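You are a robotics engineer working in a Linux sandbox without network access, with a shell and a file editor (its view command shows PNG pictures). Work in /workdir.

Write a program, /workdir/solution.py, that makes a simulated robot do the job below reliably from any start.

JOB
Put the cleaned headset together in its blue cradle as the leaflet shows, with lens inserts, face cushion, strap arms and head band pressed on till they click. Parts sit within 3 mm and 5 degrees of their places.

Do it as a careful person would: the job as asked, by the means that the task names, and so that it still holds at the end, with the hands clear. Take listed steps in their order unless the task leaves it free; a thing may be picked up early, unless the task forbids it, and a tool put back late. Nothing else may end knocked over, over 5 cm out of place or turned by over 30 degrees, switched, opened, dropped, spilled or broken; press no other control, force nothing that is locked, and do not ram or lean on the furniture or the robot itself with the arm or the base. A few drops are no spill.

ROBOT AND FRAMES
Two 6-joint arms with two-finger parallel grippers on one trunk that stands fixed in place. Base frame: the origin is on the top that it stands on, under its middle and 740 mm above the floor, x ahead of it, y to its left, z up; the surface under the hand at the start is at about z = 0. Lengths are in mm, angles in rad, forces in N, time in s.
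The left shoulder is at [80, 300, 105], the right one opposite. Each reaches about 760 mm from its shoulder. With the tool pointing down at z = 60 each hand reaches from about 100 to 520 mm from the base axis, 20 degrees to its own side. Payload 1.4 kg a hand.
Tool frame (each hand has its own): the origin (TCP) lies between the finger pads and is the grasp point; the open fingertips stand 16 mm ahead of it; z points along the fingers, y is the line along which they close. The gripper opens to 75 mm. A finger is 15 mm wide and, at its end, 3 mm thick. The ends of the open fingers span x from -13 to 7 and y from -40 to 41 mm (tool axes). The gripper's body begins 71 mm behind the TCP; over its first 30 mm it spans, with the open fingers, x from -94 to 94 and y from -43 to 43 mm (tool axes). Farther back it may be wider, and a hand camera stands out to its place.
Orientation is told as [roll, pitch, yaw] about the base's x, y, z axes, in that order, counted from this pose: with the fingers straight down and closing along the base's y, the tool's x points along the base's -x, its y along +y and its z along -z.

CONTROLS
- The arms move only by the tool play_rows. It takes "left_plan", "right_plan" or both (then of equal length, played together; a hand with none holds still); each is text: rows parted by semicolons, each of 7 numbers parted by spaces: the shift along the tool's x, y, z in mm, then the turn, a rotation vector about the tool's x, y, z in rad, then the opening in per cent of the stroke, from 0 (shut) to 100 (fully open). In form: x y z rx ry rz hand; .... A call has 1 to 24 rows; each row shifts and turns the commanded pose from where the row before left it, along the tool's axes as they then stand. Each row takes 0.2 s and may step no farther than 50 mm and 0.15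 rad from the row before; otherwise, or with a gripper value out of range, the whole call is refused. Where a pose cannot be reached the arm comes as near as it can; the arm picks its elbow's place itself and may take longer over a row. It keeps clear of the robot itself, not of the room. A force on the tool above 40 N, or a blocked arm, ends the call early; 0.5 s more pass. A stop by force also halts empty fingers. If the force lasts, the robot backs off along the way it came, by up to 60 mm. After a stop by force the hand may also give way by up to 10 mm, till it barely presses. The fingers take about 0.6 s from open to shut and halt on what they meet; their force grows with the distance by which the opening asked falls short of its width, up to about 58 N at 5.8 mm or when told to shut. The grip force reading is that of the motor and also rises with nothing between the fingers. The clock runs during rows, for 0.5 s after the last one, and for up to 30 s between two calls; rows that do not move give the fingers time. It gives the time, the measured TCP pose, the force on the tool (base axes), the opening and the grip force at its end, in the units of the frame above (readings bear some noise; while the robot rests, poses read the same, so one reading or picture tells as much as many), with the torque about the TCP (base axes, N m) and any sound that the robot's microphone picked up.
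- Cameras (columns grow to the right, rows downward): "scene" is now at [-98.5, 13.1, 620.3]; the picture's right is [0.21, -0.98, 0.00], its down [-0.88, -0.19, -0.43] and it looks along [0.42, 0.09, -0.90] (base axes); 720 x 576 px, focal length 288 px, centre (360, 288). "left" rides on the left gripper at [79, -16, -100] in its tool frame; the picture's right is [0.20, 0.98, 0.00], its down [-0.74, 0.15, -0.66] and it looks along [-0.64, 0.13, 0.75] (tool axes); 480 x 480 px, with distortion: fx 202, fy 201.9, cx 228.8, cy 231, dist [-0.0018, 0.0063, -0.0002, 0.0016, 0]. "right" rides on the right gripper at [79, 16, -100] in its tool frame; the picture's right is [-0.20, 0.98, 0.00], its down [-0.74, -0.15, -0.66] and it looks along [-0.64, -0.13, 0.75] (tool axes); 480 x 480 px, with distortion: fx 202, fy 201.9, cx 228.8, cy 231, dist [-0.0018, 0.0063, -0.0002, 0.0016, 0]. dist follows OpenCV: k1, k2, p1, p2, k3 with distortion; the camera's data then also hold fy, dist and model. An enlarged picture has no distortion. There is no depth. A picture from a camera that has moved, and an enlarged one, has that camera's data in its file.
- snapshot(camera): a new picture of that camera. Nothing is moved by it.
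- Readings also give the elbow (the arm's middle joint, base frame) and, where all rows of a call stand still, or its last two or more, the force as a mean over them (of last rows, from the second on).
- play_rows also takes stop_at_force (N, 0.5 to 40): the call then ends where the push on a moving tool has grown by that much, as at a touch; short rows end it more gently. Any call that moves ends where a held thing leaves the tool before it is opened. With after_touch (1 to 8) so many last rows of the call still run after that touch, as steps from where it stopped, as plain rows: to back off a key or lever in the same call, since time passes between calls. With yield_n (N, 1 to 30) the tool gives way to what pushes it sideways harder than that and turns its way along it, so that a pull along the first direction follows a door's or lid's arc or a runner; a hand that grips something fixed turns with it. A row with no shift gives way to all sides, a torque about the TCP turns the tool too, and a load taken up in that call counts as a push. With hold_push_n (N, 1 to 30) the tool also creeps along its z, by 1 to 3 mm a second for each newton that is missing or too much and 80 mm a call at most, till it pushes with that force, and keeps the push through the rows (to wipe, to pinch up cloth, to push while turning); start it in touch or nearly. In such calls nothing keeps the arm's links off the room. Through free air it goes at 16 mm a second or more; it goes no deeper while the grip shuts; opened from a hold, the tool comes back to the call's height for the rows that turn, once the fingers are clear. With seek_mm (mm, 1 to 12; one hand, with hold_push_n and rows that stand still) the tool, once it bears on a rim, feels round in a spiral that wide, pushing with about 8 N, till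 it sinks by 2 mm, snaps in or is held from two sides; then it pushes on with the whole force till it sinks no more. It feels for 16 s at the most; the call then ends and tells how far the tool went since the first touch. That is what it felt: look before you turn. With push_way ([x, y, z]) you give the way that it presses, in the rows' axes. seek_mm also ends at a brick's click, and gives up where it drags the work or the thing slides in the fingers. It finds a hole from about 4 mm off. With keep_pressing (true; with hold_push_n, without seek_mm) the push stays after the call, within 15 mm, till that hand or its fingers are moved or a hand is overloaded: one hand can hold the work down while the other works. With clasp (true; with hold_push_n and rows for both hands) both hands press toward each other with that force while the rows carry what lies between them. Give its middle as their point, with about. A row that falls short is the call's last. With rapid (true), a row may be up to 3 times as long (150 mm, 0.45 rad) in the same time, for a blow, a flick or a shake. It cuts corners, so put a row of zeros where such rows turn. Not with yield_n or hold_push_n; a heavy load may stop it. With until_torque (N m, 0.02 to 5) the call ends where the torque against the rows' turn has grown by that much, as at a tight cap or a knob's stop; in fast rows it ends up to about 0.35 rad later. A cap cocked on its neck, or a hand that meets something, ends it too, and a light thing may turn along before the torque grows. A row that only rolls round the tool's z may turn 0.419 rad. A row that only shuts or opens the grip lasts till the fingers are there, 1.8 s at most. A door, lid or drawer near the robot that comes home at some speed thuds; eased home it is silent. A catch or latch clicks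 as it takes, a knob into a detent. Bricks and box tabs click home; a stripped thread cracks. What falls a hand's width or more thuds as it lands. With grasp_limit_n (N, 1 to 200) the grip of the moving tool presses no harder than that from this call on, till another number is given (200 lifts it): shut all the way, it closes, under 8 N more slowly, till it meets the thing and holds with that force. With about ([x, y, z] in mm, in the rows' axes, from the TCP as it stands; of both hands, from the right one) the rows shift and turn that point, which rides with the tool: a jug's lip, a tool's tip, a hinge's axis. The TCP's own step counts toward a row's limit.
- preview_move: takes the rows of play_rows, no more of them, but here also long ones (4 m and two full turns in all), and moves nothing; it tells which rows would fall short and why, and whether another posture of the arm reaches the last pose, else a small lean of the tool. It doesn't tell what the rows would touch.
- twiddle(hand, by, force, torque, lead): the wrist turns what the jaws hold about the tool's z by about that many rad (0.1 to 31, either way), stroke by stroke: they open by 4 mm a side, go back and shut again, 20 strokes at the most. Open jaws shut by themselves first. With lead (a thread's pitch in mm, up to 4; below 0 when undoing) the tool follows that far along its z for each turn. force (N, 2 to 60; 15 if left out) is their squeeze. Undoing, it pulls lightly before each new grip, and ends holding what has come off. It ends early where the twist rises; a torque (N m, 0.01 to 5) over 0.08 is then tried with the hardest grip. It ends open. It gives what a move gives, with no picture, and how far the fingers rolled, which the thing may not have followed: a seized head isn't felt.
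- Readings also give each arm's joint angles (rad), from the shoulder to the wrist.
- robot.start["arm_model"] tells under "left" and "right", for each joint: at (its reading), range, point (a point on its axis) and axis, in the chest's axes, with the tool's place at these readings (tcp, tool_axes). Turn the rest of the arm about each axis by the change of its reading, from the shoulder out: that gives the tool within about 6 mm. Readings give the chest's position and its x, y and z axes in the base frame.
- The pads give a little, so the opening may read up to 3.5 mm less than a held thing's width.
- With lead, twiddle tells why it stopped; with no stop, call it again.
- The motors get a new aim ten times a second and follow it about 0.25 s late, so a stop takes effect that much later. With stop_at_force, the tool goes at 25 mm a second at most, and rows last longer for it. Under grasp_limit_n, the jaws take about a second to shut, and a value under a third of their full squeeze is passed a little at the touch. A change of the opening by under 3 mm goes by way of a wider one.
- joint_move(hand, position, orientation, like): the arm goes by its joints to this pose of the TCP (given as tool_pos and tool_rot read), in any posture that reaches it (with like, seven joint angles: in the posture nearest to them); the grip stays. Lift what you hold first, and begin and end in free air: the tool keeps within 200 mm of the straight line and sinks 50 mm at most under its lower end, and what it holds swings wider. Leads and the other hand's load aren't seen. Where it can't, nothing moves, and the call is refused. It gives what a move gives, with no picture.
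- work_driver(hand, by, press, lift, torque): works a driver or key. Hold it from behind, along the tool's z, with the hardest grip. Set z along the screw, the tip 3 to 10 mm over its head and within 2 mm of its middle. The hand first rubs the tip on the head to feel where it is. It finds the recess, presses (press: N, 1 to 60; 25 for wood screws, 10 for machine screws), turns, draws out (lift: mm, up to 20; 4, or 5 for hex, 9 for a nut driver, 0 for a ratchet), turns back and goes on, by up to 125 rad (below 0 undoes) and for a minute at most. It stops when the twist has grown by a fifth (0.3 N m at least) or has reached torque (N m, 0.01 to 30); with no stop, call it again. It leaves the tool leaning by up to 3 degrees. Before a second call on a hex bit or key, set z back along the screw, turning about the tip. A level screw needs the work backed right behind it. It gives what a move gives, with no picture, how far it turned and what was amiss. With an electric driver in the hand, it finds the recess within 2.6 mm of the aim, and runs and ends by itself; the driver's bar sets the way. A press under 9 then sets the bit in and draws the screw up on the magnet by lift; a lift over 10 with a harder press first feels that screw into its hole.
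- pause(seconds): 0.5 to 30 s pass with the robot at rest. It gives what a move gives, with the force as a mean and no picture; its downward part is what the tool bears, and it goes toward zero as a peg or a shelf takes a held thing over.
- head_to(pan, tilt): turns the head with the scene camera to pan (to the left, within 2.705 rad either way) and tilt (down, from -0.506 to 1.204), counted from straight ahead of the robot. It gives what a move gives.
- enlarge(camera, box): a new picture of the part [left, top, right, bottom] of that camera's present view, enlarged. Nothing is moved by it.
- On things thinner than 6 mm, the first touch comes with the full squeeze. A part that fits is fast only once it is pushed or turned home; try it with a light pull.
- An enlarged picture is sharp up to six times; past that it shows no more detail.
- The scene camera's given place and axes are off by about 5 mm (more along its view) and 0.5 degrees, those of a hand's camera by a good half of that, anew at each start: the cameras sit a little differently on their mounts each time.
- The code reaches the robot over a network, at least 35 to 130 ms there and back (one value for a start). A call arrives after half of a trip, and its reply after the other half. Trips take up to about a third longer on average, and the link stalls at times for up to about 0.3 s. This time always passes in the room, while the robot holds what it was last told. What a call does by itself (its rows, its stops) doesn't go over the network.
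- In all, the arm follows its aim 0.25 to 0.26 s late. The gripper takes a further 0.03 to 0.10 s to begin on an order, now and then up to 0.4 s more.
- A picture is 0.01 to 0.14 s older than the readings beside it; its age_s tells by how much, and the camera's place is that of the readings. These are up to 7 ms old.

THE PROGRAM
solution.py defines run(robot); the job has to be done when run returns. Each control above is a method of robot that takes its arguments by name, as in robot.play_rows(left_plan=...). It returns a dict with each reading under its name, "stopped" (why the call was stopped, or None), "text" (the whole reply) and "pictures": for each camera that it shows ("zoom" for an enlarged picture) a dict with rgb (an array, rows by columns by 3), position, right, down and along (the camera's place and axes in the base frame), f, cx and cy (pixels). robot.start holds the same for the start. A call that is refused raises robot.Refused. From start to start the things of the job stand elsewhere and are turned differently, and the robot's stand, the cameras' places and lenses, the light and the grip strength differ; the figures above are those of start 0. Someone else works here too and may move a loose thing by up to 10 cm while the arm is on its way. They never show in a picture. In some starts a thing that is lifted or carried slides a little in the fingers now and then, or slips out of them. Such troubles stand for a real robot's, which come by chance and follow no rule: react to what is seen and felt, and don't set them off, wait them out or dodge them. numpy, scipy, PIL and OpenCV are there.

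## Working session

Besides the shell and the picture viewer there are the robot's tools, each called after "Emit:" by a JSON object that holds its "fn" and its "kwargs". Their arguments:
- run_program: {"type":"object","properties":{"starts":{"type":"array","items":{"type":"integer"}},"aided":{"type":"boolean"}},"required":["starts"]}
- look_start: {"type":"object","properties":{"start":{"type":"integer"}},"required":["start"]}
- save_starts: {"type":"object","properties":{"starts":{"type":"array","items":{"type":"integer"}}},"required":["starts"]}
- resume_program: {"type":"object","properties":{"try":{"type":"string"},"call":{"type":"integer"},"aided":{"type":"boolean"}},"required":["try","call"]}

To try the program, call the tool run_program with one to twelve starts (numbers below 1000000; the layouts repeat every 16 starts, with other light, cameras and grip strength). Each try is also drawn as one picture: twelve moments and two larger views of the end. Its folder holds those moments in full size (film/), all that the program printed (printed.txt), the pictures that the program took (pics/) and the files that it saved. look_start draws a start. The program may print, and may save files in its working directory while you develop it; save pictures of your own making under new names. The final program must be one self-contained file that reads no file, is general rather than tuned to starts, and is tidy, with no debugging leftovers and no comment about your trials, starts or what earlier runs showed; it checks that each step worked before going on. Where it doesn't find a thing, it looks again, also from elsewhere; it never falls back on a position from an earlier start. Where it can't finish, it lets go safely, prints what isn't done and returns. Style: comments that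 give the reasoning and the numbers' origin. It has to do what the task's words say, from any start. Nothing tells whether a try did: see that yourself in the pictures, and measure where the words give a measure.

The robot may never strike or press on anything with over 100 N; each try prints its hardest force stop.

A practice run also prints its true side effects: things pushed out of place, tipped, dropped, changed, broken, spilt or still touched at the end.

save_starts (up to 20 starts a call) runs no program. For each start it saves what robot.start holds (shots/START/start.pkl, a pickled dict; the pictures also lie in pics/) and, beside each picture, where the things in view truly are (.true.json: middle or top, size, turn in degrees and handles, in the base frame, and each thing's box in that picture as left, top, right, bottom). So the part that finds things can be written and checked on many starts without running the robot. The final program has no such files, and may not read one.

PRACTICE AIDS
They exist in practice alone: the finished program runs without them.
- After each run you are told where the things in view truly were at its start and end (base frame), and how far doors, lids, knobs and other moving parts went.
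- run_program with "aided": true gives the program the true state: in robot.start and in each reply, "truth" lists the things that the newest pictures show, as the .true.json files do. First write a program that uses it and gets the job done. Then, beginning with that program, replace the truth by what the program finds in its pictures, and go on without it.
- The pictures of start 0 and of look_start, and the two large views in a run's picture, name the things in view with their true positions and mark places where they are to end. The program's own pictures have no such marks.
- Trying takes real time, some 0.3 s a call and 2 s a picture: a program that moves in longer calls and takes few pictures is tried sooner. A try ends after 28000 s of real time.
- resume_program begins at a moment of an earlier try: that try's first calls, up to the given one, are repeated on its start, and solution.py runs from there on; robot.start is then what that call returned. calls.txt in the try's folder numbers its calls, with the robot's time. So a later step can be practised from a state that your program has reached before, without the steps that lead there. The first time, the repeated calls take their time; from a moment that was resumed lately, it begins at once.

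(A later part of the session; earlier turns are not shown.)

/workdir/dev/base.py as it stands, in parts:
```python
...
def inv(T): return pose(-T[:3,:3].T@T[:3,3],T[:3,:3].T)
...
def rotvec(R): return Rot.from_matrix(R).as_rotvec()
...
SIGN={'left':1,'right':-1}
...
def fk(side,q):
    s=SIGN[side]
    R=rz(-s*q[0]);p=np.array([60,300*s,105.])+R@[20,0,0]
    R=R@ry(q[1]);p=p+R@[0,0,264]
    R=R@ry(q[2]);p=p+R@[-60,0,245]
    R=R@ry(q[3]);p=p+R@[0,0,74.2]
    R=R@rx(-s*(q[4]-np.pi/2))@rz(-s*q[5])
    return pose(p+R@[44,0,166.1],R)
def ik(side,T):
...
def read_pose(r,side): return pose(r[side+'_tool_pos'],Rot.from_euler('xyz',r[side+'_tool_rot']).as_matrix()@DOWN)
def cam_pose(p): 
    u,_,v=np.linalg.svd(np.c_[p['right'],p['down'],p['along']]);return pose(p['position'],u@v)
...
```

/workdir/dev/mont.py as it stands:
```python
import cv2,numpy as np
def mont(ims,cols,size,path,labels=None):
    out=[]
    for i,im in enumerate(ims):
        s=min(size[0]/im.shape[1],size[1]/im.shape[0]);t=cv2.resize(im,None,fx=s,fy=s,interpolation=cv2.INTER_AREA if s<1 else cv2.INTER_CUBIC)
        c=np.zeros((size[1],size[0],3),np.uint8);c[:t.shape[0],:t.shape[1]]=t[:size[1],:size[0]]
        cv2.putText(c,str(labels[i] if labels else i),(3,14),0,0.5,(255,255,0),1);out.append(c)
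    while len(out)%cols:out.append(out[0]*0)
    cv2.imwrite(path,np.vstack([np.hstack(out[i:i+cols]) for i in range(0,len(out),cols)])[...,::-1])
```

```bash
cd /workdir; python3 - <<'E'
import pickle,numpy as np,sys
sys.path.insert(0,'dev')
from base import *
np.set_printoptions(precision=2,suppress=True,linewidth=200)
L=pickle.load(open('/workdir/runs/006_start1/data.pkl','rb'))['logs']
C=np.array([ik('left',c) for c,r in L])*1000;Q=np.array([np.delete(r['left_joint angles'],2) for c,r in L])*1000
for j in range(6):
    pre=C[1:,j]-Q[:-1,j];post=C[1:,j]-Q[1:,j];o=np.argsort(pre)
    print(j,' '.join(f'{a:.0f}:{b:.0f}' for a,b in zip(pre[o],post[o])))
d=[inv(fk('left',q/1000))@read_pose(r,'left') for q,(c,r) in zip(Q,L)]
print(np.mean([x[:3,3] for x in d],0),np.std([x[:3,3] for x in d],0),np.mean([rotvec(x[:3,:3]) for x in d],0)*1000,np.std([rotvec(x[:3,:3]) for x in d],0)*1000)
print(np.array([r['right_tool_pos']+r['right_tool_rot']+r['right_joint angles'] for c,r in L[:12]]).tolist())
E
```

```text
0 -31:-10 -30:-7 -27:-13 -25:-9 -24:-10 -22:-10 -21:-5 -18:-11 -18:-11 -17:-6 -17:-10 -16:-9 -15:-6 -12:-3 -11:-8 -11:-7 -10:-6 -10:-5 -9:-6 -8:-8 -7:-6 -6:-6 -5:-3 -5:-3 -4:-4 -4:-6 -3:2 -2:-2 -2:-0 -1:-5 -0:-0 -0:2 0:-2 0:-3 0:-2 0:3 1:1 1:-1 2:2 2:-0 2:0 5:3 6:1 7:2 7:2 7:2 7:5 8:1 10:5 10:5 15:10 15:3 16:9 17:3 18:13 19:3 21:3 24:1 51:4
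1 -31:-17 -14:-12 -14:-12 -12:-12 -11:-9 -11:-9 -7:-5 -7:-9 -5:-3 -3:-1 -3:-2 -3:-3 -2:-0 -1:-1 -1:-1 -0:-0 1:3 1:1 2:2 3:1 4:6 4:5 4:4 4:4 5:7 5:3 5:5 5:5 6:4 6:8 7:7 7:7 7:7 8:8 9:9 9:9 10:10 11:10 12:10 12:12 12:10 12:12 12:12 13:13 13:11 13:9 13:13 14:12 14:14 14:12 16:12 17:17 18:18 18:17 19:19 20:18 21:20 22:13 26:16
2 -43:-34 -41:-33 -40:-24 -38:-34 -36:-35 -33:-30 -31:-30 -31:-28 -31:-31 -29:-25 -28:-26 -28:-30 -27:-27 -26:-22 -24:-22 -24:-22 -24:-22 -23:-21 -23:-23 -22:-22 -22:-22 -21:-19 -21:-21 -21:-19 -17:-16 -16:-16 -15:-15 -15:-15 -15:-15 -15:-15 -14:-10 -11:-13 -11:-10 -10:-10 -9:-10 -9:-7 -9:-11 -9:-9 -6:-8 -6:-6 -6:-6 -5:-5 -4:-4 -4:-5 -3:-3 -3:-3 -2:-4 -1:-1 0:-4 1:1 2:2 3:3 4:4 7:5 8:6 9:9 9:9 13:11 18:1
3 -62:-13 -45:-24 -43:-29 -39:-23 -39:-18 -38:-28 -36:-15 -36:-20 -32:-20 -31:-15 -28:-16 -28:-16 -27:-22 -22:-20 -17:-15 -16:-16 -15:-15 -14:-14 -11:-9 -10:-10 -9:-8 -9:-9 -5:-7 -5:-5 -4:-4 -2:-2 -0:-0 0:0 1:1 3:7 4:4 4:6 7:7 7:7 8:10 9:9 9:9 10:11 14:14 14:12 14:14 18:18 18:16 18:16 18:16 19:16 19:23 23:19 25:20 28:25 30:26 32:30 41:34 42:32 42:32 69:31 78:36 85:29 85:22
4 -56:-21 -51:-23 -50:-23 -50:-24 -41:-23 -40:-18 -36:-20 -36:-18 -35:-23 -34:-21 -31:-17 -30:-24 -27:-23 -26:-18 -26:-21 -25:-19 -24:-22 -24:-19 -24:-21 -23:-18 -21:-18 -20:-17 -20:-20 -20:-16 -18:-16 -16:-12 -14:-14 -11:-11 -11:-11 -5:-7 -5:-5 -4:-3 -3:-5 -1:-2 -1:-3 -1:-3 1:-0 1:1 3:3 3:0 8:3 9:6 11:9 13:8 15:11 19:14 19:14 20:18 23:19 25:18 27:20 28:16 29:13 35:14 39:16 42:16 48:20 52:19 68:16
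5 -56:-18 -53:-13 -52:-12 -45:-11 -39:-16 -36:-15 -34:-17 -32:-15 -30:-13 -29:-20 -29:-17 -24:-22 -24:-20 -22:-19 -18:-18 -18:-18 -17:-14 -15:-13 -15:-14 -13:-11 -12:-9 -12:-9 -10:-6 -9:-9 -9:-9 -7:-5 -6:-7 -5:-3 -5:-4 -3:-3 -2:-2 -2:-2 -2:-2 -1:-1 -1:-1 3:1 4:4 5:5 8:10 9:7 11:10 12:10 13:10 16:16 16:9 20:15 21:14 23:15 26:16 27:15 29:13 33:12 33:17 36:23 41:8 47:16 48:17 50:17 60:8
[-0.02 -0.02 -0.02] [0.23 0.22 0.19] [-0.05 -0.01  0.06] [0.87 1.02 1.07]
[[267.3, -297.3, 146.5, 0.017, -0.124, -0.003, -0.002, -0.188, 0.0, 1.895, 1.311, 1.553, 0.003], [267.2, -297.4, 146.5, 0.017, -0.124, -0.003, -0.002, -0.188, 0.0, 1.897, 1.311, 1.553, 0.003], [267.2, -297.4, 146.5, 0.017, -0.124, -0.003, -0.002, -0.188, 0.0, 1.897, 1.311, 1.553, 0.003], [267.2, -297.4, 146.5, 0.017, -0.124, -0.003, -0.002, -0.188, 0.0, 1.897, 1.311, 1.553, 0.003], [267.4, -297.4, 146.5, 0.017, -0.124, -0.003, -0.002, -0.188, 0.0, 1.897, 1.311, 1.553, 0.003], [267.3, -297.4, 146.4, 0.017, -0.124, -0.003, -0.002, -0.188, 0.0, 1.897, 1.311, 1.553, 0.003], [267.3, -297.4, 146.4, 0.017, -0.124, -0.005, -0.002, -0.19, 0.0, 1.897, 1.311, 1.553, 0.003], [267.3, -297.4, 146.4, 0.017, -0.124, -0.005, -0.002, -0.19, 0.0, 1.897, 1.309, 1.555, 0.003], [267.3, -297.5, 146.4, 0.017, -0.124, -0.005, -0.002, -0.19, 0.0, 1.897, 1.309, 1.555, 0.003], [267.3, -297.5, 146.4, 0.017, -0.124, -0.005, -0.002, -0.19, 0.0, 1.897, 1.309, 1.555, 0.003], [267.2, -297.5, 146.4, 0.017, -0.124, -0.005, -0.002, -0.19, 0.0, 1.897, 1.309, 1.555, 0.003], [267.2, -297.5, 146.4, 0.015, -0.124, -0.005, -0.002, -0.19, 0.0, 1.897, 1.309, 1.555, 0.003]]
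```

```bash
cd /workdir
python3 - <<'E'
import pickle,sys
sys.path.insert(0,'dev')
from mont import mont
D=pickle.load(open('runs/004_start1/data.pkl','rb'))
print([(i,s['kind'],s['name'][:7]) for i,s in enumerate(D['shots'])])
v=[s['pic']['rgb'] for s in D['shots'] if s['name']=='headset visor']
mont(v[:6],3,(560,480),'pics/v.png')
E
```

```text
[(0, 'scene', 'all'), (1, 'scene', 'spacer '), (2, 'scene', 'lens in'), (3, 'scene', 'strap a'), (4, 'scene', 'lens in'), (5, 'scene', 'strap a'), (6, 'scene', 'face cu'), (7, 'scene', 'head ba'), (8, 'rightfull', 'strap a'), (9, 'right', 'strap a'), (10, 'rightfull', 'strap a'), (11, 'right', 'strap a'), (12, 'rightfull', 'strap a'), (13, 'right', 'strap a'), (14, 'rightfull', 'strap a'), (15, 'right', 'strap a'), (16, 'rightfull', 'strap a'), (17, 'right', 'strap a'), (18, 'rightfull', 'strap a'), (19, 'right', 'strap a'), (20, 'rightfull', 'strap a'), (21, 'right', 'strap a'), (22, 'rightfull', 'head ba'), (23, 'right', 'head ba'), (24, 'rightfull', 'head ba'), (25, 'right', 'head ba'), (26, 'rightfull', 'head ba'), (27, 'right', 'head ba'), (28, 'rightfull', 'head ba'), (29, 'right', 'head ba'), (30, 'rightfull', 'head ba'), (31, 'right', 'head ba'), (32, 'rightfull', 'head ba'), (33, 'right', 'head ba'), (34, 'rightfull', 'head ba'), (35, 'right', 'head ba')]Traceback (most recent call last):
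  File "<stdin>", line 7, in <module>
  File "/workdir/dev/mont.py", line 9, in mont
    cv2.imwrite(path,np.vstack([np.hstack(out[i:i+cols]) for i in range(0,len(out),cols)])[...,::-1])
                     ~~~~~~~~~^^^^^^^^^^^^^^^^^^^^^^^^^^^^^^^^^^^^^^^^^^^^^^^^^^^^^^^^^^^^
    return _nx.concatenate(arrs, 0, dtype=dtype, casting=casting)
           ~~~~~~~~~~~~~~~^^^^^^^^^^^^^^^^^^^^^^^^^^^^^^^^^^^^^^^
ValueError: need at least one array to concatenate
```

View /workdir/pics/v.png

```text
The path /workdir/pics/v.png does not exist. Please provide a valid path.
```

```bash
cd /workdir; python3 - <<'E'
import pickle,sys
sys.path.insert(0,'dev')
from mont import mont
D=pickle.load(open('runs/005_start11/data.pkl','rb'))
print(' '.join(f"{i}:{s['kind'][:1]}{'F' if s['kind'].endswith('full') else ''}-{s['name'][:6]}" for i,s in enumerate(D['shots'])))
v=[s['pic']['rgb'] for s in D['shots'][:99] if s['name']=='headset visor']
mont(v[:6],3,(560,480),'pics/v.png')
E
```

```text
0:s-all 1:s-spacer 2:s-lens i 3:s-strap  4:s-lens i 5:s-strap  6:s-face c 7:s-head b 8:s-small  9:s-headse 10:lF-spacer 11:l-spacer 12:lF-spacer 13:l-spacer 14:lF-spacer 15:l-spacer 16:lF-spacer 17:l-spacer 18:lF-spacer 19:l-spacer 20:lF-spacer 21:l-spacer 22:lF-spacer 23:l-spacer 24:rF-strap  25:r-strap  26:rF-strap  27:r-strap  28:rF-strap  29:r-strap  30:rF-strap  31:r-strap  32:rF-strap  33:r-strap  34:rF-strap  35:r-strap  36:rF-strap  37:r-strap  38:rF-face c 39:r-face c 40:rF-face c 41:r-face c 42:rF-face c 43:r-face c 44:rF-face c 45:r-face c 46:rF-face c 47:r-face c 48:rF-face c 49:r-face c 50:rF-face c 51:r-face c 52:rF-head b 53:r-head b 54:rF-head b 55:r-head b 56:rF-head b 57:r-head b 58:rF-head b 59:r-head b 60:rF-head b 61:r-head b 62:rF-head b 63:r-head b 64:rF-head b 65:r-head b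 66:lF-small  67:l-small  68:lF-small  69:l-small  70:lF-small  71:l-small  72:lF-small  73:l-small  74:lF-small  75:l-small  76:lF-small  77:l-small  78:lF-small  79:l-small  80:lF-headse 81:l-headse 82:lF-headse 83:l-headse 84:lF-headse 85:l-headse 86:lF-headse 87:l-headse 88:lF-headse 89:l-headse 90:lF-headse 91:l-headse 92:lF-headse 93:l-headse 94:rF-headse 95:r-headse 96:rF-headse 97:r-headse 98:rF-headse 99:r-headse 100:rF-headse 101:r-headse 102:rF-headse 103:r-headse 104:rF-headse 105:r-headse 106:rF-headse 107:r-headse 108:s-grippe 109:lF-grippe 110:s-grippe 111:lF-grippe 112:s-grippe 113:lF-grippe 114:s-grippe 115:lF-grippe 116:s-grippe 117:lF-grippe 118:s-grippe 119:lF-grippe 120:s-grippe 121:lF-grippe 122:s-grippe 123:lF-grippe
```

View /workdir/pics/v.png

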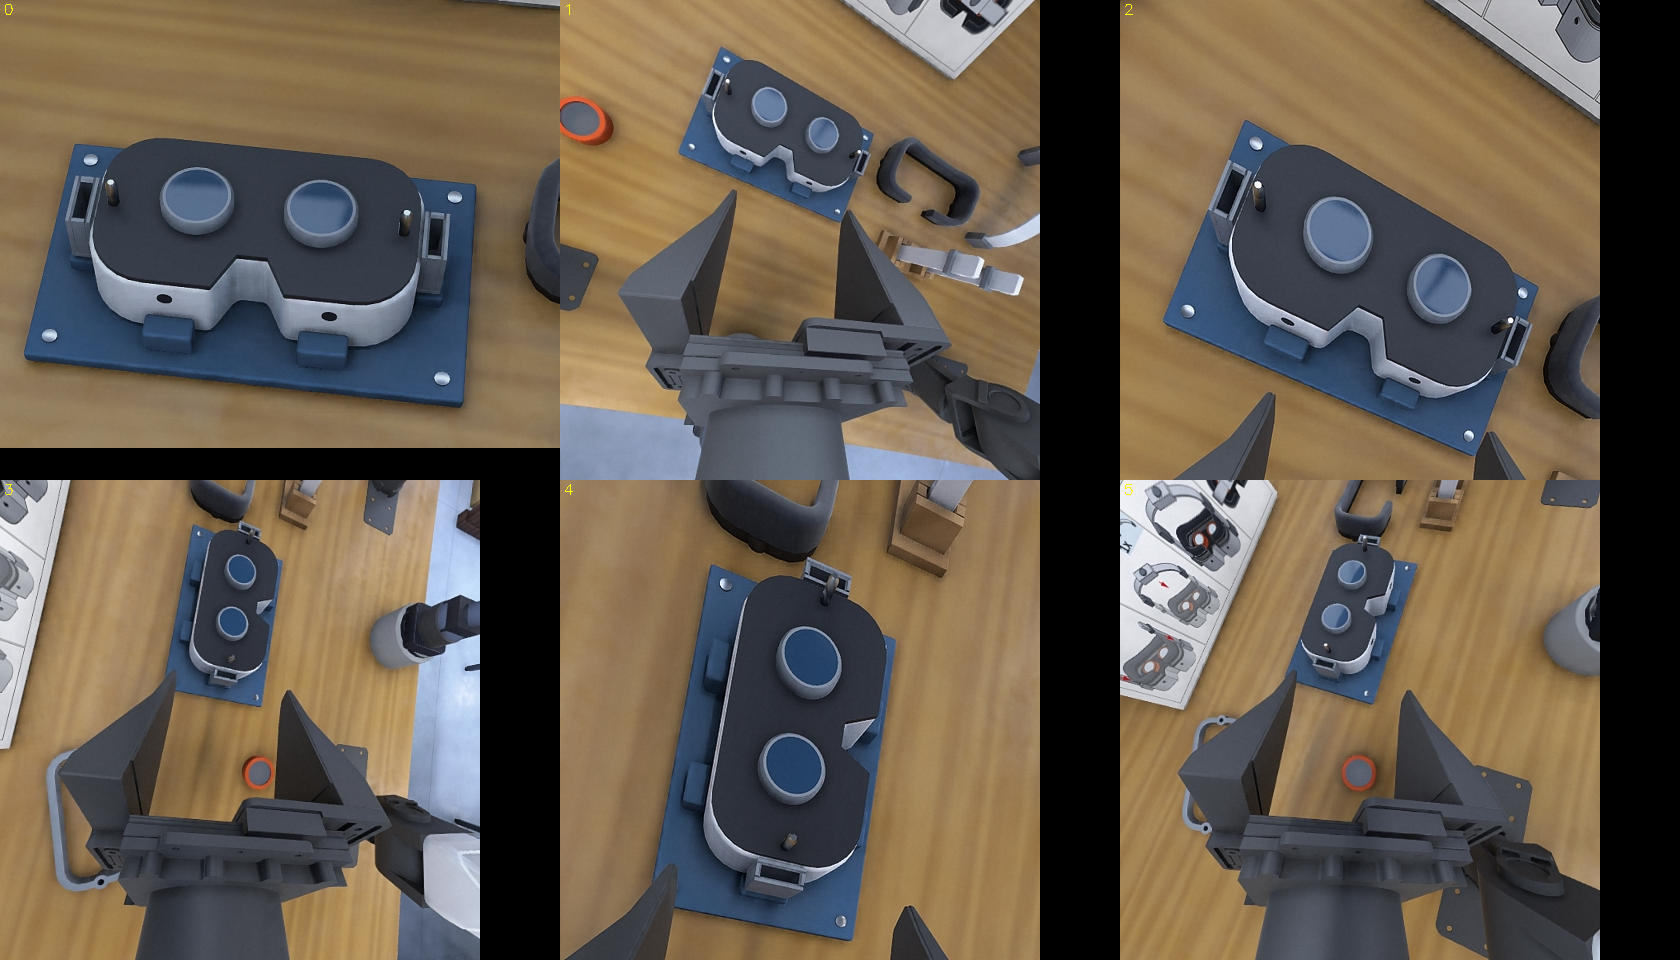

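```bash
cd /workdir; cat start0/pics/000_left.json; echo; python3 - <<'E'
import pickle,sys
sys.path.insert(0,'dev')
from mont import mont
from base import *
np.set_printoptions(precision=3,suppress=True)
for n in (0,1,2,3):
  s=pickle.load(open(f'shots/{n}/start.pkl','rb'))
  for side in SIGN: print(side,(inv(read_pose(s,side))@cam_pose(s['pictures'][side]))[:3].ravel())
print(s['pictures']['left'].keys())
D=pickle.load(open('runs/006_start1/data.pkl','rb'))
mont([s['pic']['rgb'] for s in D['shots'][:8]]+[s['pic']['rgb'] for s in D['shots'][16:20]],4,(420,420),'pics/v.png')
E
```

```text
{"position": [319.9, 279.0, 216.2], "right": [-0.2102, 0.9775, -0.0176], "down": [0.7384, 0.1705, 0.6524], "along": [0.6408, 0.1242, -0.7576], "f": 202.0, "cx": 228.8, "cy": 231.0, "fy": 201.9, "dist": [-0.0018, 0.0063, -0.0002, 0.0016, 0], "model": "radial", "age_s": 0.131}
left [   0.203   -0.738   -0.643   78.898    0.979    0.153    0.134  -15.361
   -0.001   -0.657    0.754 -100.469]
right [ -0.203  -0.738  -0.643  76.862   0.979  -0.153  -0.133  17.086  -0.
  -0.657   0.754 -99.333]
left [   0.2     -0.738   -0.645   78.869    0.98     0.15     0.133  -17.242
   -0.001   -0.658    0.753 -100.397]
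right [ -0.204  -0.738  -0.643  79.971   0.979  -0.155  -0.134  15.697  -0.001
  -0.657   0.754 -99.419]
left [   0.203   -0.738   -0.643   78.397    0.979    0.153    0.133  -15.356
   -0.      -0.657    0.754 -100.153]
right [ -0.204  -0.738  -0.643  77.176   0.979  -0.154  -0.134  16.413  -0.
  -0.657   0.754 -99.483]
left [   0.201   -0.74    -0.642   77.445    0.98     0.152    0.132  -16.127
   -0.      -0.655    0.756 -100.657]
right [ -0.204  -0.739  -0.642  77.392   0.979  -0.153  -0.135  15.05    0.001
  -0.656   0.754 -98.99 ]
dict_keys(['position', 'right', 'down', 'along', 'f', 'cx', 'cy', 'fy', 'dist', 'model', 'age_s', 'rgb'])
```

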